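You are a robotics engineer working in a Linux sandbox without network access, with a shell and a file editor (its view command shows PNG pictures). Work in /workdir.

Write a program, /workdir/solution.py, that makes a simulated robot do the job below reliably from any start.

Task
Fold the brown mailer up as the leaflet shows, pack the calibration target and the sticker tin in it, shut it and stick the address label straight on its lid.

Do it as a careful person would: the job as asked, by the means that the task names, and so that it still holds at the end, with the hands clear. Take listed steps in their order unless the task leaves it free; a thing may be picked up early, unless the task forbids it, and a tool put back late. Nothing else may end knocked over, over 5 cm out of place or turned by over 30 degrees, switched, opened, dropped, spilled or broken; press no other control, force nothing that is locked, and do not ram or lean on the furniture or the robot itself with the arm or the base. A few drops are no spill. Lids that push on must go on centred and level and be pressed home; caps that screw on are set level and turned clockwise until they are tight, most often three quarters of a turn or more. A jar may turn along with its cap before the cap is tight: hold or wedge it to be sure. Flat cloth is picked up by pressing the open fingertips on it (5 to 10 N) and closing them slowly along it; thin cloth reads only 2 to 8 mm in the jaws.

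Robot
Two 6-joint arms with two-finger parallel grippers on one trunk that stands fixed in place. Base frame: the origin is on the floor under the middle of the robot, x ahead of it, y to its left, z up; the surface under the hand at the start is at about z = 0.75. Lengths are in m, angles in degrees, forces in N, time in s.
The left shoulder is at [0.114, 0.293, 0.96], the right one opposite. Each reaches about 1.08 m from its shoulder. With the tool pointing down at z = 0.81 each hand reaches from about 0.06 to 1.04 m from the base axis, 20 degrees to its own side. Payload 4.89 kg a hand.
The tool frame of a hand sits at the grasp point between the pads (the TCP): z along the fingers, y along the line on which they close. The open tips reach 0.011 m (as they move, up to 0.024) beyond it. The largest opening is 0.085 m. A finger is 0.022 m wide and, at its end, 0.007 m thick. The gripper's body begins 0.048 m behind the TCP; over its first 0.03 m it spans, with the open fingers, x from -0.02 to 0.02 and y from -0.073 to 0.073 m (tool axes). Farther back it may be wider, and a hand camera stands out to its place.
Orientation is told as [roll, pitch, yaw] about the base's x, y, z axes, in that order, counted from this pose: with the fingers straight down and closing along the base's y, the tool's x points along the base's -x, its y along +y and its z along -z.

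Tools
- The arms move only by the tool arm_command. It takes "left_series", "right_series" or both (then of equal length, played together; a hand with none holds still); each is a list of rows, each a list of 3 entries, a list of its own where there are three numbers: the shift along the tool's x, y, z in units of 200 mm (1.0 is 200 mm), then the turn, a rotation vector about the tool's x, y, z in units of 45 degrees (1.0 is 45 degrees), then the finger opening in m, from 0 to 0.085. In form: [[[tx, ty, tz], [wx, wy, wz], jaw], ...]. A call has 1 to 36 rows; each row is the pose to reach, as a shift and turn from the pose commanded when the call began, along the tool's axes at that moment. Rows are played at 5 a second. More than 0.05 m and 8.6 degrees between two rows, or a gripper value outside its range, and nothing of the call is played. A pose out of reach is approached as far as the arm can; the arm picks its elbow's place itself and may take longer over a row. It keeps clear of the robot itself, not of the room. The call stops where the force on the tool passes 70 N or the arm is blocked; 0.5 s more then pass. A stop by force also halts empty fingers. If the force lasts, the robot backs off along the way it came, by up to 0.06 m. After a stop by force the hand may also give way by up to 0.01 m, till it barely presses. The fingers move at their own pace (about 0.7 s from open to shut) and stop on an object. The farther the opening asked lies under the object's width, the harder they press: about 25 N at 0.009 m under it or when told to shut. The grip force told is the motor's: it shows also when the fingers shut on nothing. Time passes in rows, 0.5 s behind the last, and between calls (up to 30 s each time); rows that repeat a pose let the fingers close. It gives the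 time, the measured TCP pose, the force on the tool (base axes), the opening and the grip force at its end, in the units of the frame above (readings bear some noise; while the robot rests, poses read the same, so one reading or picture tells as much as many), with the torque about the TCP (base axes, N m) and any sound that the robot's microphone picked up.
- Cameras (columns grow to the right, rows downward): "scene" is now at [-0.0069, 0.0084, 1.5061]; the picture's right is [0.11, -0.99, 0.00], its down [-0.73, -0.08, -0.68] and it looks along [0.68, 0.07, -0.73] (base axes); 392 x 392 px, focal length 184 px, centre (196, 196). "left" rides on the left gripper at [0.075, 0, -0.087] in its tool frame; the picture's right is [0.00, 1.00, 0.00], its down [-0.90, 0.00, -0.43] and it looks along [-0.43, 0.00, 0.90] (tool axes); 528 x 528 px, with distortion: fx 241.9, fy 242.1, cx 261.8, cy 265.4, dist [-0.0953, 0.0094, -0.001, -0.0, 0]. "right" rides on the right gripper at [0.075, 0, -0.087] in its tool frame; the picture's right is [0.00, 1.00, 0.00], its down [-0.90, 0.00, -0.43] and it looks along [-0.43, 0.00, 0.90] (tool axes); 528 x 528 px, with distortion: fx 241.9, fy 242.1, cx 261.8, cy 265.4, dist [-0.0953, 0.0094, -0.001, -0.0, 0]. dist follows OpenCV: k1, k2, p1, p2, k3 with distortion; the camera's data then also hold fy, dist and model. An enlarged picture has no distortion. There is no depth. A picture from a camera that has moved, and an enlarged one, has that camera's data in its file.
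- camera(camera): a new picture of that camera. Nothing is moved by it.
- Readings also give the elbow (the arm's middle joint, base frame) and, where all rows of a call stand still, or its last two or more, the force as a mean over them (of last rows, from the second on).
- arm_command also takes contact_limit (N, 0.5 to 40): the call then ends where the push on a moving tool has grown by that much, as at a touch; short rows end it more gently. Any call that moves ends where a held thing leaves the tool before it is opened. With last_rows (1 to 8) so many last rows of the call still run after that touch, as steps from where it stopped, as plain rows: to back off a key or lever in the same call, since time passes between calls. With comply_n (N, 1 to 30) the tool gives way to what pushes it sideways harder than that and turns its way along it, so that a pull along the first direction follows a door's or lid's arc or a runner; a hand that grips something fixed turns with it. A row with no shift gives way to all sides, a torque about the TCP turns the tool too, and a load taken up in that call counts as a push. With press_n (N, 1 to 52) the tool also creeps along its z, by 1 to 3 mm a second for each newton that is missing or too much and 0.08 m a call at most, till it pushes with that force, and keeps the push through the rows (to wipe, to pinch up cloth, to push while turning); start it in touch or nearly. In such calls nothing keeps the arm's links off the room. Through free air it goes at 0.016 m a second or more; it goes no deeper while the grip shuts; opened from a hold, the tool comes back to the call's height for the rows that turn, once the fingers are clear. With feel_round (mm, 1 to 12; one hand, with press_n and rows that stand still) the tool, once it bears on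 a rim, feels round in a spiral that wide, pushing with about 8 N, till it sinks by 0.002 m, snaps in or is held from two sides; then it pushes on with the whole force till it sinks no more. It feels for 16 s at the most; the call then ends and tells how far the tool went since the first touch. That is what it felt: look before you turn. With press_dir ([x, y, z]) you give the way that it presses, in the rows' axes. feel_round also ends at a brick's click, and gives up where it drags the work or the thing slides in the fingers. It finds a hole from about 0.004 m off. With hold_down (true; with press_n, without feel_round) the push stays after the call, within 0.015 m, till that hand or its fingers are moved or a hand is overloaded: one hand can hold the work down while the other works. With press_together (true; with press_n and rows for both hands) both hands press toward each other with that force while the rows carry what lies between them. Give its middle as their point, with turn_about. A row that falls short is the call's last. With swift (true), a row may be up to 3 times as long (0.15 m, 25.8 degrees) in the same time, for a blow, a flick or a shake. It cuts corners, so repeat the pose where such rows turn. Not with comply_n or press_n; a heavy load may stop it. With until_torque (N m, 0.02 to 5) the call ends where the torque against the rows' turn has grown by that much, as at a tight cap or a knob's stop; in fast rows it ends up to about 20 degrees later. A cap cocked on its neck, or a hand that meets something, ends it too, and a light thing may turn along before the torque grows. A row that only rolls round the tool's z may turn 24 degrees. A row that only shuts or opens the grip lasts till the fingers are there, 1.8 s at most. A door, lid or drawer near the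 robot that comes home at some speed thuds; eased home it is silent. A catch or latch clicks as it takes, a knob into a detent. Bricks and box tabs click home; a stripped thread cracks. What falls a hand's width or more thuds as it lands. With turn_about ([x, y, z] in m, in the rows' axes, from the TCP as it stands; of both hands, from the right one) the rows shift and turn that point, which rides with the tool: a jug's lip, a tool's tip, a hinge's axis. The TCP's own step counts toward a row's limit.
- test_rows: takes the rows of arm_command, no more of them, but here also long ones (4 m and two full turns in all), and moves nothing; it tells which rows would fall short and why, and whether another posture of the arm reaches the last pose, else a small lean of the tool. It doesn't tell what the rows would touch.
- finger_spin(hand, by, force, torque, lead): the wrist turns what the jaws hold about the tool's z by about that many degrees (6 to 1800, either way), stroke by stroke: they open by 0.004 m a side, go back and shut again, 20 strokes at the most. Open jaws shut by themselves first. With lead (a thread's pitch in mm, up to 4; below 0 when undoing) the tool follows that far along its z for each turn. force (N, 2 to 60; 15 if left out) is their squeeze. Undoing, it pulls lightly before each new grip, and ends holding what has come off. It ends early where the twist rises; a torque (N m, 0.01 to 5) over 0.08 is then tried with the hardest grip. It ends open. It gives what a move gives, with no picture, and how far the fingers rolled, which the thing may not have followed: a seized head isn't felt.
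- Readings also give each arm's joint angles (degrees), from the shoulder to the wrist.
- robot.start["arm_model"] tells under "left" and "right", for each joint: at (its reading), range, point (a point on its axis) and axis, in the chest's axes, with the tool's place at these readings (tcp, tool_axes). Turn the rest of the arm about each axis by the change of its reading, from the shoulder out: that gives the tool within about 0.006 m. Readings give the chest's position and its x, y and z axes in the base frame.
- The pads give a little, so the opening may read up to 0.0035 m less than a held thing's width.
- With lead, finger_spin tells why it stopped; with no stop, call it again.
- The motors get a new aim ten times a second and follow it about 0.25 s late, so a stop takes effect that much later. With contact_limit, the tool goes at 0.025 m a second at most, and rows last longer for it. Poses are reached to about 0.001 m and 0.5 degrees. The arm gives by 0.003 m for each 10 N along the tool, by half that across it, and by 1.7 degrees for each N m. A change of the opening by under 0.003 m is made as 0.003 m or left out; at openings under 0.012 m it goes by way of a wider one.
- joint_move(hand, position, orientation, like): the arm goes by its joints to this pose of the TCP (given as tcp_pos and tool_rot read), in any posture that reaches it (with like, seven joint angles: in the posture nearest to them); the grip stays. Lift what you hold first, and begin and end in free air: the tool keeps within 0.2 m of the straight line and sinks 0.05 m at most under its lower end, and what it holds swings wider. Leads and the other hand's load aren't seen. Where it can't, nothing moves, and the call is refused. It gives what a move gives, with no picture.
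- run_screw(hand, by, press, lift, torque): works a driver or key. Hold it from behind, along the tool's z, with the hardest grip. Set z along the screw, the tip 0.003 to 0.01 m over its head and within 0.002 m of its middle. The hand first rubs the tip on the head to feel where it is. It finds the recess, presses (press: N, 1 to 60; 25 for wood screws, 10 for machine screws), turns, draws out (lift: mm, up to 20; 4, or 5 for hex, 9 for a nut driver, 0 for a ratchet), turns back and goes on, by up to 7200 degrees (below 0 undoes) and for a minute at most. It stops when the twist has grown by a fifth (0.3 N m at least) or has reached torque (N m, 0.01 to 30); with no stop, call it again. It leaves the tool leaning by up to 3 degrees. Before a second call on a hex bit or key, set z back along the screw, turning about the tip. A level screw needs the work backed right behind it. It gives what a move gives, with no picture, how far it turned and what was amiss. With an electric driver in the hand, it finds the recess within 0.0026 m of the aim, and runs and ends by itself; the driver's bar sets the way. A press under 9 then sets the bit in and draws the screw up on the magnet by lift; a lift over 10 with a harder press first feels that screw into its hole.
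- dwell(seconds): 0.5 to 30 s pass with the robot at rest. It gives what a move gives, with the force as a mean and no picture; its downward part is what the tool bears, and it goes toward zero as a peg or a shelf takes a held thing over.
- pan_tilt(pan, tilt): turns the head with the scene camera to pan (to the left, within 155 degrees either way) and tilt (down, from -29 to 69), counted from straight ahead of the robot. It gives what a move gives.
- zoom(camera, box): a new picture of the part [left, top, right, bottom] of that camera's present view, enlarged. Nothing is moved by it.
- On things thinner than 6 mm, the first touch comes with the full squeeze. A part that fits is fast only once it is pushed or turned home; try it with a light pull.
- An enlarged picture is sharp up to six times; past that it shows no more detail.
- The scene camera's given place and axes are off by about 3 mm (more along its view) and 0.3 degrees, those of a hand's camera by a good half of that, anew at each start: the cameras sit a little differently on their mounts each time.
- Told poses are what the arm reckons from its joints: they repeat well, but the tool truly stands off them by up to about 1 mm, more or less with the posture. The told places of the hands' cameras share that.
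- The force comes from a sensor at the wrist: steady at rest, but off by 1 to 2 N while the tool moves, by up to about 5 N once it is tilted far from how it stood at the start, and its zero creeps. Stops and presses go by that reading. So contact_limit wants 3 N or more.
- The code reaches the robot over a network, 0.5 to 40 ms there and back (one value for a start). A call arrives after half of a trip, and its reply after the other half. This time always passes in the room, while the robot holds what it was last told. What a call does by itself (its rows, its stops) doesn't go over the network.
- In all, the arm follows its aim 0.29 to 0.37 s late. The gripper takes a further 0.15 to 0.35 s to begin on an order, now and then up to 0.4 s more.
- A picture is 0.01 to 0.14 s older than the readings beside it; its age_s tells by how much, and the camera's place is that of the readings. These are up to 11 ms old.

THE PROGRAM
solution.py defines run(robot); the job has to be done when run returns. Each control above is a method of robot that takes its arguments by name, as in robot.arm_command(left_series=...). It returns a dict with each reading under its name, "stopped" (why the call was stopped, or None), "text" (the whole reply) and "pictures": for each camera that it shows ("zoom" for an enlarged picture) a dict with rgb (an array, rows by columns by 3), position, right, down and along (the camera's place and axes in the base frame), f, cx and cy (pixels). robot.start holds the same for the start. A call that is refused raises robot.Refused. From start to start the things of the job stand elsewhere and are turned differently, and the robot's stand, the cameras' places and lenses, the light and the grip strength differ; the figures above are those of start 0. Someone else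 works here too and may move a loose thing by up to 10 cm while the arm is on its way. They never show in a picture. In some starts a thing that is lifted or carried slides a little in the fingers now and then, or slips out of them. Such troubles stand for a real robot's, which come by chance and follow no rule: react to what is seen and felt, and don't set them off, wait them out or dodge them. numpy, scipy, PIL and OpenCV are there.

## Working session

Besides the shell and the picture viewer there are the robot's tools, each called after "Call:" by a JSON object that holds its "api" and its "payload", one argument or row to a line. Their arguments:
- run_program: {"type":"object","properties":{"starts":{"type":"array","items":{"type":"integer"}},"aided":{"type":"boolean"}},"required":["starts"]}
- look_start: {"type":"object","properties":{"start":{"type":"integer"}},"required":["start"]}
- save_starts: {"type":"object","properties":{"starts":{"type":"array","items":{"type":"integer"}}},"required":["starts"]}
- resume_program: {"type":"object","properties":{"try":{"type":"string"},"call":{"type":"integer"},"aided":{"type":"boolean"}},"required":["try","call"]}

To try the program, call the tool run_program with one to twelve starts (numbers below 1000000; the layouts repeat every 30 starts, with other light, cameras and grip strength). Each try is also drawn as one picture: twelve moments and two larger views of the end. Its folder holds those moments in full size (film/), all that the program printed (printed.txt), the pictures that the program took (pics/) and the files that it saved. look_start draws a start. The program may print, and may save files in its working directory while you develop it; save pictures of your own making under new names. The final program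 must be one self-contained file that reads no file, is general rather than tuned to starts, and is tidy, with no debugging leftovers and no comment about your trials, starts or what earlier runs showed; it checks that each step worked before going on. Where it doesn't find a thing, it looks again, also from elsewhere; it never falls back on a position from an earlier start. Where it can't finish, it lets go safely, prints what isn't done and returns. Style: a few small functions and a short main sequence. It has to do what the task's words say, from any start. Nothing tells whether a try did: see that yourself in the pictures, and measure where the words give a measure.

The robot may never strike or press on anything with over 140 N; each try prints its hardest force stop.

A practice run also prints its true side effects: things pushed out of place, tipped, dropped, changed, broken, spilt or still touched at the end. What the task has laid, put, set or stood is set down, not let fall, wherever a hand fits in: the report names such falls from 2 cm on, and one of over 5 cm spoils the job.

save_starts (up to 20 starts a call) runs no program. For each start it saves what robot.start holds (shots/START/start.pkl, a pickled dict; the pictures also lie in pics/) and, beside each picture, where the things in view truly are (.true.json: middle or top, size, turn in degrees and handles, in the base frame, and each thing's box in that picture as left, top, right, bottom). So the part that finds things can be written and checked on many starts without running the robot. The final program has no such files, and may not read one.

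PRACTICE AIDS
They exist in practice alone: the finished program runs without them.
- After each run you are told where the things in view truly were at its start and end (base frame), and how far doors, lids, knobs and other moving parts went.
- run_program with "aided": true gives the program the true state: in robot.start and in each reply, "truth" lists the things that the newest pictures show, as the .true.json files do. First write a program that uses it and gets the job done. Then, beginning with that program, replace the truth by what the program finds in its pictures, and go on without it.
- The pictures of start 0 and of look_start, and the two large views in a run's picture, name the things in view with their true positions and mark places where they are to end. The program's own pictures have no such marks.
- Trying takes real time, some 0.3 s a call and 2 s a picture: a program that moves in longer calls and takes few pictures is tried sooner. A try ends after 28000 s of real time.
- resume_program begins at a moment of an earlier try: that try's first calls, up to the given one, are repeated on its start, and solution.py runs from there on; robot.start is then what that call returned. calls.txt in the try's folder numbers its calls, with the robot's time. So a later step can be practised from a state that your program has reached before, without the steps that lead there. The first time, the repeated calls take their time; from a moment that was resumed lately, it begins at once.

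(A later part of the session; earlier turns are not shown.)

```bash
cd /workdir && wc -l src/*.py && cat src/a_geo.py src/b_vis.py
```

```text
  186 src/a_geo.py
  170 src/b_vis.py
   98 src/c_arms.py
  194 src/d_place.py
  157 src/e_fold.py
   92 src/f_pack.py
   74 src/g_shut.py
   84 src/h_label.py
   75 src/z_main.py
 1130 total
"""Fold the mailer, pack it, shut it and label it.

Lengths are in mm and angles in degrees. In the mailer's own frame u runs to the right along its
long side, v towards the lid and w up from the table.
"""
from collections import namedtuple
from contextlib import suppress

import cv2
import numpy as np
from scipy.ndimage import map_coordinates
from scipy.optimize import least_squares
from scipy.spatial.transform import Rotation

TABLE = 750.0
U, V, W = np.eye(3)
SIDE = {'left': -1, 'right': 1}
OTHER = {'left': 'right', 'right': 'left'}
DOWN = np.diag([-1.0, 1.0, -1.0])
TIP = np.array([(x, y, z) for a, b, z in ((11, 7, 0), (7, 12.5, -6)) for x in (-a, a) for y in (-b, b)])

Pose = namedtuple('Pose', 'p R jaw')


class Failed(Exception):
    """A step did not work."""


def require(condition, trouble):
    if not condition:
        raise Failed(trouble)


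# ---------------------------------------------------------------- geometry

def sin(angle):
    return np.sin(np.radians(angle))


def cos(angle):
    return np.cos(np.radians(angle))


def wrap(angle, period=360):
    return (angle + period / 2) % period - period / 2


def ramp(x, start, end):
    return np.clip((x - start) / (end - start), 0, 1)


def turn(axis, angle):
    return cv2.Rodrigues(np.radians(angle) * np.asarray(axis, float))[0]


def pointing(z, camera):
    """Tool axes with the fingers along z and the camera on the given side."""
    z = z / np.linalg.norm(z)
    y = np.cross(z, camera)
    y /= np.linalg.norm(y)
    return np.column_stack([np.cross(y, z), y, z])


def lean(du=0, dv=0, camera=-V):
    """Tool axes pointing down, with the wrist leaning towards +u and +v by these angles."""
    return pointing(-np.array([sin(du) / cos(du), sin(dv) / cos(dv), 1]), camera)


def finger_reach(jaw):
    """How far the fingertips stand beyond the TCP at this opening."""
    return np.sqrt(57.5 ** 2 - (jaw / 2 - 5.5) ** 2) - 33.5


def against(point, push, R):
    """Where the middle of the shut fingertips is when their leading corner pushes on a point."""
    corners = TIP @ R.T
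    lead = corners @ push
    weight = np.exp((lead - lead.max()) / 1.5)
    corner = weight @ corners / weight.sum()
    return np.asarray(point, float) - corner + push * (corner @ push - lead.max())


def shifted(pose, by, jaw=None):
    return Pose(pose.p + by, pose.R, pose.jaw if jaw is None else jaw)


class Frame:
    """A place on the table and a turn about the vertical."""

    def __init__(self, x, y, yaw):
        self.x, self.y, self.yaw = x, y, yaw
        self.origin = np.array([x, y, TABLE])
        self.R = turn(W, yaw)

    def point(self, p):
        return self.origin + np.asarray(p, float) @ self.R.T

    def local(self, p):
        return (p - self.origin) @ self.R

    def moved(self, du=0, dv=0, dyaw=0):
        return Frame(*self.point((du, dv, 0))[:2], self.yaw + dyaw)

    def pose(self, tip, R, jaw=0):
        """The pose that puts the fingertips here."""
        R = self.R @ R
        return Pose(self.point(tip) - R[:, 2] * finger_reach(jaw), R, jaw)


# ---------------------------------------------------------------- shapes, as lists of convex solids

def prism(outline, bottom, top):
    return np.array([(u, v, w) for w in (bottom, top) for u, v in outline], float)


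def rectangle(u0, u1, v0, v1):
    return [(u0, v0), (u1, v0), (u1, v1), (u0, v1)]


def cuboid(length, width, bottom, top):
    return [prism(rectangle(-length / 2, length / 2, -width / 2, width / 2), bottom, top)]


def mailer_panels():
    """For each panel: the panel it hangs on, a point on its crease, the crease's axis, its outline."""
    ear = [(85, 54), (128.5, 54), (131.5, 57), (131.5, 91), (107, 105), (85, 106.5)]
    wing = [(76.8, 112), (92, 115.5), (103, 123), (115, 137), (125, 155), (125.3, 183.5), (76.8, 201)]
    tuck = [(72.5, 209.3), (72.5, 240), (66, 254), (53, 259.5)]
    panels = {'base': (None, None, None, rectangle(-88.3, 88.3, -51.5, 51.5)),
              'front': ('base', -51.5 * V, -U, rectangle(-85, 85, -108.8, -51.5)),
              'back': ('base', 51.5 * V, U, rectangle(-85, 85, 51.5, 109.5)),
              'lid': ('back', 109.5 * V, U, rectangle(-76.8, 76.8, 109.5, 209.3)),
              'tuck': ('lid', 209.3 * V, U, tuck + [(-u, v) for u, v in tuck[::-1]])}
    sided = {'front ear': ('front', [(u, -v) for u, v in ear]), 'back ear': ('back', ear), 'wing': ('lid', wing),
             'outer': ('base', rectangle(88.3, 146.3, -52.7, 52.7)),
             'top': ('{} outer', rectangle(146.3, 153.1, -49, 49)),
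             'inner': ('{} top', [(153.1, -49), (207.8, -45.8), (207.8, 45.8), (153.1, 49)])}
    for hand, s in SIDE.items():
        for name, (parent, shape) in sided.items():
            panels[f'{hand} {name}'] = (parent.format(hand), s * shape[0][0] * U, -s * V,
                                        [(s * u, v) for u, v in shape])
    return {name: (*panel[:3], prism(panel[3], 0, 3)) for name, panel in panels.items()}


PANELS = mailer_panels()


def mailer_shape(folds):
    """The mailer with its creases bent by these angles."""
    placed, solids = {'base': (np.eye(3), np.zeros(3))}, []
    for name, (parent, crease, axis, solid) in PANELS.items():
        if parent:
            (R, t), bend, pivot = placed[parent], turn(axis, folds.get(name, 0)), crease + 1.5 * W
            placed[name] = R @ bend, t + R @ (pivot - bend @ pivot)
        solids.append(solid @ placed[name][0].T + placed[name][1])
    return solids


def ears(hand):
    return {f'{hand} front ear': 90, f'{hand} back ear': 90}


def side_wall(hand):
    return {f'{hand} outer': 90, f'{hand} top': 90, f'{hand} inner': 90}


WALLS = {'front': 86, 'back': 86, 'lid': 0}
TRAY = {'front': 90, 'back': 90, 'lid': 0, **ears('left'), **ears('right'), **side_wall('left'), **side_wall('right')}
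WINGED = {**TRAY, 'left wing': 92, 'right wing': 92}
SHUT = {**WINGED, 'lid': 91, 'tuck': 90}


SQUARES = [(8 * i - 32, 8 * j - 20, (i + j) % 2 == 0) for i in range(8) for j in range(5)]


def checker_shape(height):
    return [prism(rectangle(u, u + 8, v, v + 8), height, height) for u, v, dark in SQUARES if dark]


def gripper_shape(pose):
    gap, tip = pose.jaw / 2, finger_reach(pose.jaw)
    fingers = [np.vstack([prism(rectangle(-14, 14, s * (gap - 3), s * (gap + 16)), tip + 3, tip - 30),
                          prism(rectangle(-22, 22, s * 10, s * 78), -60, -70)]) for s in (-1, 1)]
    return [solid @ pose.R.T + pose.p for solid in fingers + cuboid(44, 60, -40, -70)]


# ---------------------------------------------------------------- seeing

def card_cue(r, g, b):
    return ramp((r - b) / (r + b + 0.05), 0.05, 0.19)


def tin_cue(r, g, b):
    return ramp((b - g) / (b + g + 0.05), 0.12, 0.24)


def board_cue(r, g, b):
    return ramp(g, 0.8, 0.55) * ramp(b - r, -0.06, 0.0)


def dark_cue(r, g, b):
    return ramp(np.maximum(r, b), 0.75, 0.35)


def white_cue(r, g, b):
    return ramp(np.minimum(r, b), 0.45, 0.85)


class View:
    """A picture freed of distortion and colour cast, with the place of its camera."""

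    def __init__(self, name, picture, mount, white, hands):
        self.name, self.mount = name, mount
        self.eye = np.array(picture['position']) * 1000
        self.axes = np.array([picture['right'], picture['down'], picture['along']])
        self.K = np.array([[picture['f'], 0, picture['cx'] - 0.5],
                           [0, picture.get('fy', picture['f']), picture['cy'] - 0.5], [0, 0, 1]])
        rgb = np.dstack([picture['rgb'], np.ones(picture['rgb'].shape[:2])]).astype(np.float32)
        if 'dist' in picture:
            rgb = cv2.undistort(rgb, self.K, np.array(picture['dist'], float))
        self.size = rgb.shape[:2]
        self.clear = (rgb[..., 3] > 0.99) * (1 - self.cover([s for h in hands for s in gripper_shape(h)]))
        self.rgb = cv2.GaussianBlur(rgb[..., :3], (0, 0), 0.7)
        table = self.table_colour()
        self.white = table if white is None else white * np.clip(table[2] / white[2], 0.8, 1.3)
        self.rgb /= self.white

    def pixel(self, points, mount=None):
        mount = self.mount if mount is None else mount
        q = ((points - self.eye) @ self.axes.T - mount[:3]) @ turn(mount[3:], 1) @ self.K.T
        return q[..., :2] / np.maximum(q[..., 2:], 10)

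    def cover(self, solids):
        mask = np.zeros(self.size, np.uint8)
        for solid in solids:
            hull = cv2.convexHull(np.clip(self.pixel(solid) * 8, -1e5, 1e5).astype(np.int32))
            cv2.fillConvexPoly(mask, hull, 1, shift=3)
        return mask.astype(np.float32)

    def table_colour(self):
        work_area = prism(rectangle(400, 950, -500, 600), TABLE, TABLE)
        colours = self.rgb[self.cover([work_area]) * self.clear > 0]
        require(len(colours) > 100, 'the camera does not see the table')
        low, high = np.percentile(colours[:, 2], (75, 92))
        return np.median(colours[(colours[:, 2] >= low) & (colours[:, 2] <= high)], axis=0)

    def cue(self, kind):
        return kind(*self.rgb.transpose(2, 0, 1)).astype(np.float32)

    def outline(self, solids, spacing=4):
        """Points on the silhouette, as weights on the solids' corners, and their outward normals."""
        corners = np.vstack(solids)
        pixels, unit, first, weights, normals = self.pixel(corners), np.eye(len(corners)), 0, [], []
        for solid in solids:
            hull = first + cv2.convexHull(pixels[first:first + len(solid)].astype(np.float32), returnPoints=False)[:, 0]
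            first += len(solid)
            for a, b in zip(hull, np.roll(hull, -1)):
                along = pixels[b] - pixels[a]
                count = int(min(np.hypot(*along), 400) / spacing)
                for t in (np.arange(count) + 0.5) / max(count, 1):
                    weights.append(unit[a] * (1 - t) + unit[b] * t)
                    normals.append(np.array([along[1], -along[0]]) / np.hypot(*along))
        weights, normals = np.reshape(weights, (-1, len(corners))), np.reshape(normals, (-1, 2))
        outer = sample(self.cover(solids), self.pixel(weights @ corners) + 2.5 * normals) < 0.3
        return weights[outer], normals[outer]

    def edges(self, cue, pixels, normals, reach):
        """How far along each normal the cue ends, and whether that stretch is in clear view."""
        offsets = np.arange(-reach - 1, reach + 2)
        path = pixels[:, None] + offsets[:, None] * normals[:, None]
        profile = sample(self.cue(cue), path)
        fall = np.maximum(profile[:, :-2] - profile[:, 2:], 0)
        offsets = offsets[1:-1]
        best = (fall * (1 - 0.4 * np.abs(offsets) / reach)).argmax(axis=1)
        peak = fall * (np.abs(offsets - offsets[best, None]) <= 2)
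        found = peak.sum(axis=1) > 0.9
        offset = np.where(found, peak @ offsets / (peak.sum(axis=1) + 1e-9), np.nan)
        return offset, sample(self.clear, path).min(axis=1) > 0.9


def sample(image, pixels):
    """The image's values at these pixels; zero outside it."""
    return map_coordinates(image, [pixels[..., 1], pixels[..., 0]], order=1)


Sighting = namedtuple('Sighting', 'frame folds support')
REACHES = (10, 6, 4, 3)


def search(views, cue, solids, around, reach, yaws, pitch):
    """The frame, out of a grid of them, in which the shape's outline best follows the cue."""
    steps = np.arange(-reach, reach + 1, pitch)
    shifts = np.array([(x, y, 0) for x in steps for y in steps])
    score = np.zeros((len(yaws), len(shifts)))
    for view in views:
        blur = max(0.5 * pitch * view.K[0, 0] / np.linalg.norm(view.eye - around.origin), 1)
        image = cv2.GaussianBlur((view.cue(cue) - 0.5) * view.clear, (0, 0), blur)
        for k, yaw in enumerate(yaws):
            placed = [Frame(around.x, around.y, yaw).point(solid) for solid in solids]
            weights, normals = view.outline(placed, spacing=max(4, 3 * blur))
            pixels = view.pixel((weights @ np.vstack(placed))[None] + shifts[:, None])
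            step = 2 * blur * normals
            score[k] += (sample(image, pixels - step) - sample(image, pixels + step)).sum(axis=1) / (len(normals) + 5)
    k, best = np.unravel_index(score.argmax(), score.shape)
    return Frame(*(around.origin + shifts[best])[:2], yaws[k])


def refine(views, cue, shape, frame, folds=(), loose=(), mounts=None, reaches=REACHES):
    """Fit the frame, the loose folds and, if given, the cameras' mounts to the cue's edges."""
    folds, cameras = dict(folds), list(mounts or ())
    first = np.array([frame.x, frame.y, frame.yaw, 0, *(folds[n] for n in loose), *np.zeros(6 * len(cameras))])
    spread = np.array([30, 30, 10, 0.5, *[8] * len(loose), *[1, 1, 1, 0.1, 0.1, 0.1] * len(cameras)])

    def solids(x):
        return [Frame(*x[:3]).point(solid) for solid in shape({**folds, **dict(zip(loose, x[4:]))})]

    def mount(x, view):
        changes = dict(zip(cameras, x[4 + len(loose):].reshape(-1, 6)))
        return view.mount + changes.get(view.name, 0)

    def misses(x):
        corners = np.vstack(solids(x))
        return np.concatenate([((view.pixel(weights @ corners, mount(x, view)) - edge) * normals).sum(axis=1) + x[3]
                               for view, weights, normals, edge in matches] + [(x - first) / spread])

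    x = first
    for reach in reaches:
        matches, expected, placed = [], 0, solids(x)
        for view in views:
            weights, normals = view.outline(placed)
            pixels = view.pixel(weights @ np.vstack(placed), mount(x, view))
            offset, clear = view.edges(cue, pixels, normals, reach)
            use = clear & np.isfinite(offset)
            matches.append((view, weights[use], normals[use], (pixels + offset[:, None] * normals)[use]))
            expected += clear.sum()
        x = least_squares(misses, x, loss='cauchy', f_scale=reach / 4, x_scale=spread, max_nfev=8).x
    support = (np.abs(misses(x)[:-len(x)]) < 1.5).sum() / (expected + 5)
    if mounts:
        mounts.update({view.name: mount(x, view) for view in views})
    return Sighting(Frame(*x[:3]), {**folds, **dict(zip(loose, x[4:]))}, support)


def find_edge(views):
    """The table's front edge, as a frame whose u runs along it."""
    xs, slopes, ys = np.arange(330, 680.0), np.arange(-8, 8, 0.2), np.arange(-400, 501, 20.0)
    score = np.zeros((len(slopes), len(xs) - 6))
    for view in views:
        for k, slope in enumerate(slopes):
            line = np.stack(np.broadcast_arrays(xs[:, None] - ys * sin(slope) / cos(slope), ys, TABLE), axis=-1)
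            light, clear = (sample(image, view.pixel(line)) for image in (view.rgb[..., 1], view.clear))
            score[k] += (np.tanh((light[6:] - light[:-6]) * 2) * clear[6:] * clear[:-6]).sum(axis=1)
    k, best = np.unravel_index(score.argmax(), score.shape)
    require(score.max() > 5, "the table's edge is not in sight")
    return Frame(xs[best + 3], 0, slopes[k] - 90)
```

```bash
cd /workdir && cat src/c_arms.py src/d_place.py src/e_fold.py
```

```text
# ---------------------------------------------------------------- the robot

class Arms:
    """Moves the hands through poses of the base frame and keeps the latest readings."""

    def __init__(self, robot):
        self.robot, self.state, self.clicks = robot, dict(robot.start), 0
        self.aim = {hand: self.pose(hand) for hand in SIDE}
        self.mounts, self.whites = {hand: np.zeros(6) for hand in SIDE}, {}

    def note(self, reply):
        self.state.update(reply)
        self.clicks += 'click' in reply['text']
        return reply

    def pose(self, hand):
        R = Rotation.from_euler('xyz', self.state[f'{hand}_tool_rot'], degrees=True).as_matrix() @ DOWN
        jaw = np.clip(self.state[f'{hand}_width'] * 1000, 0, 85)
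        return Pose(np.array(self.state[f'{hand}_tcp_pos']) * 1000, R, jaw)

    def tip(self, hand):
        pose = self.pose(hand)
        return pose.p + pose.R[:, 2] * finger_reach(pose.jaw)

    def force(self, hand):
        return np.array(self.state[f'{hand}_wrist_force'])

    def wait(self, seconds):
        self.note(self.robot.dwell(seconds=seconds))

    def resync(self, hand):
        self.aim[hand] = self.pose(hand)._replace(jaw=self.aim[hand].jaw)

    def look(self, *hands):
        """Let these hands, which must be in free air, come to rest and take their pictures."""
        self.wait(0.5)
        for hand in hands:
            self.resync(hand)
        views = [View(hand, self.robot.camera(camera=hand)['pictures'][hand], self.mounts[hand], self.whites.get(hand),
                      [self.pose(h) for h in SIDE]) for hand in hands]
        self.whites = {**{view.name: view.white for view in views}, **self.whites}
        return views

    def rows(self, hand, way, step):
        rows, last = [], self.aim[hand]
        for pose in way:
            spin = Rotation.from_matrix(last.R.T @ pose.R).as_rotvec(degrees=True)
            count = max(1, int(np.ceil(max(np.linalg.norm(pose.p - last.p) / step, np.linalg.norm(spin) / 8) - 1e-6)))
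            rows += [Pose(last.p + (pose.p - last.p) * t, last.R @ turn(spin, t), pose.jaw)
                     for t in np.arange(1, count + 1) / count]
            last = pose
        return rows

    def play(self, rows, **options):
        """Play up to 36 rows; return how many are done with and whether a touch ended them."""
        for hand, poses in rows.items():
            p, R, _ = self.aim[hand]
            options[f'{hand}_series'] = [[((pose.p - p) @ R / 200).tolist(),
                                          (Rotation.from_matrix(R.T @ pose.R).as_rotvec(degrees=True) / 45).tolist(),
                                          float(pose.jaw) / 1000] for pose in poses]
        reply = self.note(self.robot.arm_command(**options))
        stop = reply['stopped'] or ('a pose is out of reach' if 'out of reach' in reply['text'] else '')
        for hand, poses in rows.items():
            self.aim[hand] = poses[-1]
            if stop:
                self.resync(hand)
        if 'held thing' in stop:
            return max(int(reply['text'].split('stopped in row ')[1].split()[0]) - 1, 0), False
        require(not stop or 'contact_limit' in options and 'blocked' not in stop, f'the arm was stopped: {stop}')
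        return len(poses), bool(stop)

    def go(self, ways, step=40, **options):
        """Take each hand through its poses; return whether a touch ended the move."""
        rows = {hand: self.rows(hand, way, step) for hand, way in ways.items()}
        count, done, touched = max(map(len, rows.values())), 0, False
        rows = {hand: poses + poses[-1:] * (count - len(poses)) for hand, poses in rows.items()}
        while done < count and not touched:
            played, touched = self.play({hand: poses[done:done + 36] for hand, poses in rows.items()}, **options)
            done += played
        return touched

    def move(self, hand, *way, **options):
        return self.go({hand: way}, **options)

    def hold_down(self, hand, f, u, v, R, force):
        """Pin the card lying here to the table with the shut fingertips."""
        w = 3 - (TIP @ R.T)[:, 2].min()
        self.move(hand, f.pose((u, v, w + 30), R), f.pose((u, v, w + 3), R))
        self.move(hand, f.pose((u, v, w - 8), R), step=4, contact_limit=6)
        aim = self.aim[hand]
        z = aim.R[:, 2]
        self.move(hand, *[shifted(aim, -0.2 * force * z[2] * z * (1, 1, 0))] * 5,
                  press_n=force, hold_down=True, press_dir=(-aim.R[2]).tolist())
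        give = aim.R @ ((0.15, 0.15, 0.3) * (self.force(hand) @ aim.R))
        self.aim[hand] = aim._replace(p=self.pose(hand).p - give)
        require(self.force(hand)[2] > force / 2, 'the hand does not pin the card')


# ---------------------------------------------------------------- finding things

Block = namedtuple('Block', 'frame length width height')
Bench = namedtuple('Bench', 'edge board feeder')


def clearance(points, blocks):
    """How far each point is from the nearest block; negative inside one."""
    gaps = []
    for frame, length, width, height in blocks:
        beyond = np.abs(frame.local(points)) - (length / 2, width / 2, 0)
        beyond[..., 2] = np.where(points[..., 2] > TABLE, beyond[..., 2] - height, -1e3)
        gaps.append(np.linalg.norm(np.maximum(beyond, 0), axis=-1) + np.minimum(beyond.max(axis=-1), 0))
    return np.min(gaps, axis=0)


def obstacles(bench):
    """The board, the things on it, the feeder and its label."""
    return [Block(bench.board, 150, 190, 8), Block(bench.board, 100, 150, 25), Block(bench.feeder, 120, 118, 75),
            Block(bench.feeder.moved(0, -61), 72, 46, 76)]


def apart(a, b):
    """How far two frames differ, with a degree counted as 2 mm."""
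    return max(np.hypot(a.x - b.x, a.y - b.y), 2 * abs(wrap(a.yaw - b.yaw)))


def best_of(sightings):
    return max(sightings, key=lambda seen: seen.support)


def locate(views, cue, solids, near, reach, yaws, pitch, reaches=REACHES):
    return refine(views, cue, lambda _: solids, search(views, cue, solids, near, reach, yaws, pitch), reaches=reaches)


def overhead(place, distance, jaw=0, aside=0):
    """A pose for looking down at this place; it leans back where the place is far away."""
    R = lean(0, -20 * ramp(place.x, 600, 850))
    return Frame(place.x, place.y, -90).pose(aside * U - distance * R[:, 2], R, jaw)


def find_feeder(views, near, reach):
    """The feeder, turned so that its label sticks out towards -v; None if it is not seen."""
    seen = locate(views, dark_cue, cuboid(120, 118, 0, 75), near, reach, range(0, 90, 9), 12)
    sides = [seen.frame.moved(dyaw=90 * k) for k in range(4)]
    patch = prism(rectangle(-25, 25, -50, -43), 75, 75)
    light = [sum(sample(view.rgb[..., 1] * view.clear, view.pixel(side.point(patch))).mean() for view in views)
             for side in sides]
    return sides[np.argmax(light)] if seen.support > 0.3 else None


def survey(arms):
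    """Find the table's edge, the board, the feeder and the flat mailer, and calibrate the hand cameras on it."""
    middle = Frame(660, 60, -90)
    for v, w in ((0, 370), (70, 420), (-70, 330)):
        arms.go({hand: [middle.pose((s * 200, v, w), lean())] for hand, s in SIDE.items()})
        views = arms.look(*SIDE)
        blank = locate(views, card_cue, mailer_shape({}), middle, 210, range(0, 360, 6), 14)
        board = locate(views, board_cue, cuboid(150, 190, 0, 8), middle.moved(-330, 30), 200, range(0, 180, 9), 14)
        feeder = find_feeder(views, middle.moved(330, 10), 190)
        if blank.support < 0.6 or board.support < 0.5 or not feeder:
            continue
        over = Frame(min(blank.frame.moved(0, 50).x, 700), blank.frame.moved(0, 50).y, -90)
        arms.go({hand: [over.pose((s * 115, 0, 300), lean(camera=s * U))] for hand, s in SIDE.items()})
        both, mounts = views + arms.look(*SIDE), dict(arms.mounts)
        blank = refine(both, card_cue, mailer_shape, blank.frame, mounts=mounts)
        if blank.support > 0.7:
            arms.mounts = mounts
            for view in views:
                view.mount = mounts[view.name]
            return Bench(find_edge(views), board.frame, feeder), blank.frame
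    raise Failed('the mailer, the kitting board or the label feeder is not in sight')


def sight_mailer(views, near, folds):
    loose = [name for name in ('front', 'back', 'lid') if name in folds]
    seen = refine(views, card_cue, mailer_shape, near, folds, loose)
    if seen.support < 0.7:
        found = search(views, card_cue, mailer_shape(folds), near, 120, near.yaw + np.arange(-42, 43, 6), 8)
        seen = best_of([seen, refine(views, card_cue, mailer_shape, found, folds, loose)])
    return seen


def find_mailer(arms, near, folds, hands=tuple(SIDE)):
    """Look at the mailer from above with these hands; it must show about these folds."""
    for distance in (240, 330):
        arms.go({hand: [overhead(near, distance, aside=SIDE[hand] * 150)] for hand in hands})
        seen = sight_mailer(arms.look(*hands), near, folds)
        if seen.support > 0.55:
            return seen
    raise Failed('the mailer is not in sight, or not folded as it should be by now')


# ---------------------------------------------------------------- sliding the flat mailer to the table's edge

def rim_points(solids, count):
    """Points along the lower and upper rims of prisms."""
    rims = [rim for solid in solids for rim in np.split(solid, 2)]
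    return np.vstack([np.linspace(rim, np.roll(rim, 1, axis=0), count, endpoint=False).reshape(-1, 3) for rim in rims])


STATION_DEPTH = 22
BLANK_RIM = rim_points([solid for name, solid in zip(PANELS, mailer_shape({})) if name not in ('base', 'back')], 4)
BLANK_RIM = BLANK_RIM[BLANK_RIM[:, 2] == 0]
HAND_ROOM = np.vstack([np.linspace((s * 150, 70, 10), (s * u, v, w), 12) for s in (-1, 1)
                       for u, v, w in ((270, 50, 28), (290, 20, 85), (270, 75, 70))]
                      + [np.linspace((-150, 200, 55), (-280, 200, 70), 8)])


def choose_station(bench):
    """The place for folding: the front wall overhangs the edge, with room for the flaps and the hands."""
    def merit(f):
        room = clearance(f.point(np.vstack([BLANK_RIM, HAND_ROOM])), obstacles(bench)).min()
        return min(room, 25) - abs(f.y - 60) / 25

    return max((bench.edge.moved(u, STATION_DEPTH) for u in range(-220, 121, 5)), key=merit)


def plan_slide(start, goal, bench):
    """Frames that take the flat mailer to the goal, past the obstacles; the last stretch runs straight in."""
    near, swing = goal.moved(0, 25), wrap(goal.yaw - start.yaw)
    count = int(max(np.hypot(near.x - start.x, near.y - start.y) / 10, abs(swing) / 3.5)) + 5
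    straight = np.linspace((start.x, start.y, start.yaw), (near.x, near.y, start.yaw + swing), count)
    detours = sin(np.outer(np.linspace(0, 180, count), (1, 2, 3, 4)))

    def costs(x):
        way = straight + detours @ x.reshape(-1, 3)
        frames = [Frame(*place) for place in way]
        rim = np.array([f.point(BLANK_RIM) for f in frames])
        depth = bench.edge.local(np.array([f.origin for f in frames]))[:, 1]
        pinch = np.maximum(15 - clearance(rim, obstacles(bench)), 0)
        return np.concatenate([(np.diff(way, axis=0) * (1, 1, 2.5)).ravel(), 2 * np.linalg.norm(pinch, axis=1),
                               0.3 * np.maximum(165 * ramp(np.abs(way[:, 2] - way[-1, 2]), 10, 70) - depth, 0),
                               np.maximum(bench.edge.local(rim)[..., 1].max(axis=1) - 460, 0)])

    way = straight + detours @ least_squares(costs, np.zeros(12), max_nfev=20).x.reshape(-1, 3)
    return [Frame(*place) for place in way] + [goal.moved(0, v) for v in (15, 5, -2)]


def cage_pose(f, hand, cage, gap, w):
    """A fingertip in the corner between an ear and a side flap; two opposite corners cage the mailer."""
    swap, diagonal = cage
    s = SIDE[hand] * swap
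    return f.pose((s * (138.5 + gap), s * diagonal * (63.7 + gap), w), lean(camera=-swap * V))


def cage_span(way, cage, bench):
    """For how many frames of the way this cage keeps the arms uncrossed and the fingers clear; and how near it lies."""
    tips = np.array([[cage_pose(f, hand, cage, 8, 0).p * (1, 1, 0) + TABLE * W for hand in SIDE] for f in way])
    depth = bench.edge.local(tips)[..., 1]
    board, _, *feeder = obstacles(bench)
    fine = ((tips[:, 0, 1] - tips[:, 1, 1] > 90)
            & (clearance(tips, [board]) > 22).all(axis=1) & (clearance(tips, feeder) > 55).all(axis=1)
            & ((np.minimum.accumulate(depth) > -5) | (depth < np.minimum.accumulate(depth) + 3) | (depth < -34)).all(axis=1))
    stretch = np.linalg.norm(tips[..., :2] - [(114, 293), (114, -293)], axis=-1).max(axis=1)
    return np.argmin([*(fine & (stretch < 850)), False]), -stretch[0]


def slide_blank(arms, way, cage):
    """Take the flat mailer along the way until something resists; return where it should now be."""
    def both(*places):
        return {hand: [cage_pose(f, hand, cage, gap, w) for f, gap, w in places] for hand in SIDE}

    arms.go(both((way[0], 8, 25)))
    free = {hand: arms.force(hand)[2] for hand in SIDE}
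    arms.go(both((way[0], 8, 6), (way[0], 8, -2)), step=5)
    if max(arms.force(hand)[2] - free[hand] for hand in SIDE) < 14:
        arms.go(both((way[0], 4, -2), *[(f, 1, -2) for f in way + way[-1:]]), step=15, contact_limit=25)
    end = min(way, key=lambda f: sum(np.linalg.norm(pose.p - arms.pose(hand).p)
                                     for hand, (pose,) in both((f, 1, -2)).items()))
    arms.go(both((end, 5, 4), (end, 6, 110)))
    return end


def at_station(f, station):
    u, v, _ = station.local(f.origin)
    return abs(u) < 12 and -8 < v < 12 and abs(wrap(f.yaw - station.yaw)) < 4


def bring_to_station(arms, blank, station, bench):
    for _ in range(8):
        blank = find_mailer(arms, blank, {}).frame
        if at_station(blank, station):
            return blank
        way = plan_slide(blank, station, bench)
        span, _, cage = max((*cage_span(way, (a, b), bench), (a, b)) for a in (-1, 1) for b in (-1, 1))
        require(span > 2, 'there is no room for the fingers beside the flat mailer')
        arms.go({hand: [cage_pose(blank, hand, cage, 8, 130), cage_pose(blank, hand, cage, 8, 70)] for hand in SIDE})
        seen = sight_mailer(arms.look(*SIDE), blank, {})
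        if seen.support > 0.55 and apart(seen.frame, blank) < 4:
            blank = slide_blank(arms, way[:span], cage)
    raise Failed("the flat mailer does not get to the table's edge")


# ---------------------------------------------------------------- folding the tray

def wall_push(f, R, crease, outward, angle, r):
    """Fingertips behind a wall that stands at this angle, r from its crease."""
    along, push = outward * cos(angle) + W * sin(angle), W * cos(angle) - outward * sin(angle)
    return f.pose(against(crease + along * r - 1.5 * push, push, R), R)


def raise_front_wall(arms, f):
    """Lift the overhanging front wall from below and overbend it, since it springs back."""
    R = lean(20, -35)

    def at(angle, r=43):
        return wall_push(f, R, np.array([25, -51.5, 1.5]), -V, angle, r)

    arms.go({'left': [f.pose((15, 28, 90), lean(0, 25))],
             'right': [f.pose((25, -135, 60), R), f.pose((25, -122, -20), R)]})
    arms.hold_down('left', f, 15, 28, lean(0, 25), 25)
    arms.move('right', *[at(a, 43 + 11 * ramp(a, 0, 130)) for a in range(-24, 133, 6)],
              *[shifted(at(132, 54), -W * d) for d in (5, 10, 14, 17, 19)])
    arms.wait(8)
    arms.move('right', *map(at, (135, 120, 100, 80, 65)), f.pose((45, -85, 90), R))


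def crease_back_wall(arms, f):
    """Pin the back wall and tip the base up by the front wall, so that the back wall lifts off the table."""
    R = lean(-25, 25, -U)

    def grip(tip=0, r=32, jaw=0):
        angle = tip + 80 - 40 * ramp(tip, 0, 60)
        along = W * sin(angle) - V * cos(angle)
        crease = np.array([45, 51.5 - 103 * cos(tip), 1.5 + 103 * sin(tip)])
        return f.pose(crease + along * r, pointing(-along * cos(20) - U * sin(20), U), jaw)

    arms.go({'left': [f.pose((15, 35, 40), lean(0, 25)), f.pose((-45, 96, 60), R)], 'right': [grip(0, 85, 40)]})
    arms.move('right', grip(jaw=40), grip(), grip(), step=20)
    require(1.5 < arms.pose('right').jaw < 5, 'the front wall does not stand')
    arms.hold_down('left', f, -45, 96, R, 15)
    arms.move('right', *map(grip, [*range(5, 86, 5), *[85] * 8, *range(80, 44, -5)]))
    arms.move('left', f.pose((-60, 110, 40), R), f.pose((-190, 190, 100), lean(-45, 0, -U)))
    arms.move('right', *map(grip, range(40, -1, -5)))
    arms.move('right', grip(jaw=40), grip(0, 85, 40))


def raise_back_wall(arms, f):
    """Lift the back wall by its lid, then overbend it."""
    def at(angle, r):
        k = ramp(angle, 50, 120)
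        return wall_push(f, lean(20 * k - 45, 20 * k, -U), np.array([35 * k - 55, 51.5, 1.5]), V, angle, r)

    R, aside = lean(25, 0, U), lean(-45, 0, -U)
    arms.go({'left': [f.pose((-150, 222, 60), aside), at(17, 180)], 'right': [f.pose((150, -20, 100), R)]})
    arms.hold_down('right', f, 160, 5, R, 25)
    arms.move('left', *[at(a, 180) for a in range(24, 123, 6)])
    arms.move('left', at(125, 150), at(127, 110), at(128, 75), at(131, 50), step=20)
    arms.move('left', *[at(a, 33 / cos(180 - a)) for a in (136, 141, 146, 151, 156, 160)])
    arms.wait(8)
    arms.move('left', at(138, 46), at(126, 60), at(122, 120), *[at(a, 180) for a in (115, 105, 97, 89, 81, 73)],
              f.pose((-190, 150, 160), aside))
    arms.move('right', f.pose((160, 5, 40), R), f.pose((150, -50, 100), R))


def wall_pinch(f, hand, w, jaw, v=-51.5):
    s = SIDE[hand]
    return f.pose((s * (50 + 0.27 * (w - 25)), v, w), lean(s * 15, 0, s * U), jaw)


def take_wall(arms, f, hand):
    """Hold the mailer by its front wall, which also sets that wall upright."""
    arms.move(hand, wall_pinch(f, hand, 95, 50, -58))
    arms.move(hand, wall_pinch(f, hand, 25, 50, -58), wall_pinch(f, hand, 25, 50),
              *[wall_pinch(f, hand, 25, 0)] * 3, step=25)
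    require(1.5 < arms.pose(hand).jaw < 5, 'the front wall is not in the fingers')


def square_up(arms, f, hand, edge, depth=STATION_DEPTH):
    """Set the held mailer square to the table's edge, with its middle this far behind it."""
    goal = edge.moved(edge.local(f.origin)[0], depth)
    arms.move(hand, wall_pinch(goal, hand, 25, 0), step=10)
    return goal


def leave_wall(arms, f, hand):
    arms.move(hand, *[wall_pinch(f, hand, 25, 45)] * 2, wall_pinch(f, hand, 25, 45, -56),
              wall_pinch(f, hand, 100, 45, -56))


def flap_push(f, R, s, end, crease, angle):
    """Fingertips behind an upright flap on side s that is bent in by this angle from the front (-1) or back (1)."""
    along, push = s * U * cos(angle) - end * V * sin(angle), -s * U * sin(angle) - end * V * cos(angle)
    tip = against(np.array(crease) + along * (38 - 4 * ramp(angle, 40, 110)) - 1.5 * push, push, R)
    return f.pose((*tip[:2], crease[2]), R)


def fold_ears(arms, f, hand):
    s = SIDE[hand]

    def at(end, angle, w=19):
        tilt = s * (1 - ramp(angle, 40, 110))
        return flap_push(f, lean(48 * tilt, -25) if end > 0 else lean(25 * tilt), s, end, (85 * s, 55 * end, w), angle)

    R = lean(s * 48, -25)
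    for end, way_in in ((1, [f.pose((s * 190, 85, 90), R), f.pose((s * 160, 88, 25), R), at(1, -22)]),
                        (-1, [at(-1, -25, 85), at(-1, -25)])):
        arms.move(hand, *way_in, *[at(end, a) for a in [*range(-10, 151, 10), *[160] * 9, 140, 120]], at(end, 120, 85))


def right_back_wall(arms, f, hand):
    """Push the back wall upright, so that its ears lie low enough for the side walls to close over them."""
    s = SIDE[hand]
    R = lean(s * 45, 20, s * U)
    arms.move(hand, f.pose((s * 185, 30, 130), lean(s * 30)),
              *[f.pose((s * u, v, 120), R) for u, v in ((165, 125), (105, 125), (105, 80))])
    arms.move(hand, *[f.pose((s * 105, 52, 120), R)] * 3, step=10)
    arms.move(hand, f.pose((s * 105, 75, 120), R), f.pose((s * 175, 85, 125), R),
              f.pose((s * 185, 20, 120), lean(s * 30, -20)))


def raise_side_wall(arms, f, hand):
    """Get under the overhanging corner of the side flap, lift it and push its inner part over the ears."""
    s = SIDE[hand]
    R = lean(s * 42, -8 * ramp(f.x, 420, 500))

    def lift(angle):
        r = 113 - 18 * ramp(angle, 0, 85)
        return f.pose((s * (88.3 + r * cos(angle) + 12 * sin(angle)), 40 * ramp(angle, 20, 80) - 45,
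                       1.5 + r * sin(angle) - 12 * cos(angle)), R)

    def over(u, w, tilt):
        tip = against((s * u, -5, w), -0.8 * s * U - 0.6 * W, lean(s * tilt, -8))
        return f.pose((tip[0], -5, tip[2]), lean(s * tilt, -8))

    arms.move(hand, f.pose((s * 205, -45, 110), R), f.pose((s * 230, -50, 20), R))
    arms.move(hand, f.pose((s * 230, -47, -20), R), f.pose((s * 203, -45, -20), R), step=20)
    arms.move(hand, *map(lift, [*range(0, 31, 5), *range(36, 91, 6)]))
    arms.move(hand, *[over(*a) for a in ((84, 92, 30), (74, 89, 18), (65, 82, 8), (58, 73, 0), (55, 66, 0))], step=8)


def lock_side_wall(arms, f, hand):
    """Roll the inner wall down between the open fingers, squeeze it to the outer one and press its tab home."""
    s, R = SIDE[hand], lean(0, -8)

    def jaws(inner, outer, w, jaw=None):
        return f.pose((s * (inner + outer) / 2, -5, w), R, outer - inner if jaw is None else jaw)

    arms.move(hand, *[jaws(56, outer, 66) for outer in (66, 76, 86, 98, 98)])
    arms.move(hand, *[jaws(*a) for a in ((56, 98, 54), (56, 95, 43), (57, 93, 33), (58, 92, 24), (59, 91, 16))], step=5)
    for inner, w in ((63, 17), (68, 19), (73, 21), (77, 23)):
        arms.move(hand, *[jaws(inner, 90.5, w)] * 2)
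    arms.move(hand, *[jaws(80, 89.8, 23, 0)] * 2)
    arms.move(hand, jaws(80, 89.8, 19, 0), step=1)
    arms.move(hand, *[jaws(70, 100, 19)] * 2)
    arms.move(hand, jaws(70, 100, 75), f.pose((s * 84, 0, 75), R), f.pose((s * 84, 0, 67), R))
    arms.move(hand, f.pose((s * 84, 0, 55), R), step=3, contact_limit=10)
    arms.move(hand, f.pose((s * 84, 0, 100), R))
```

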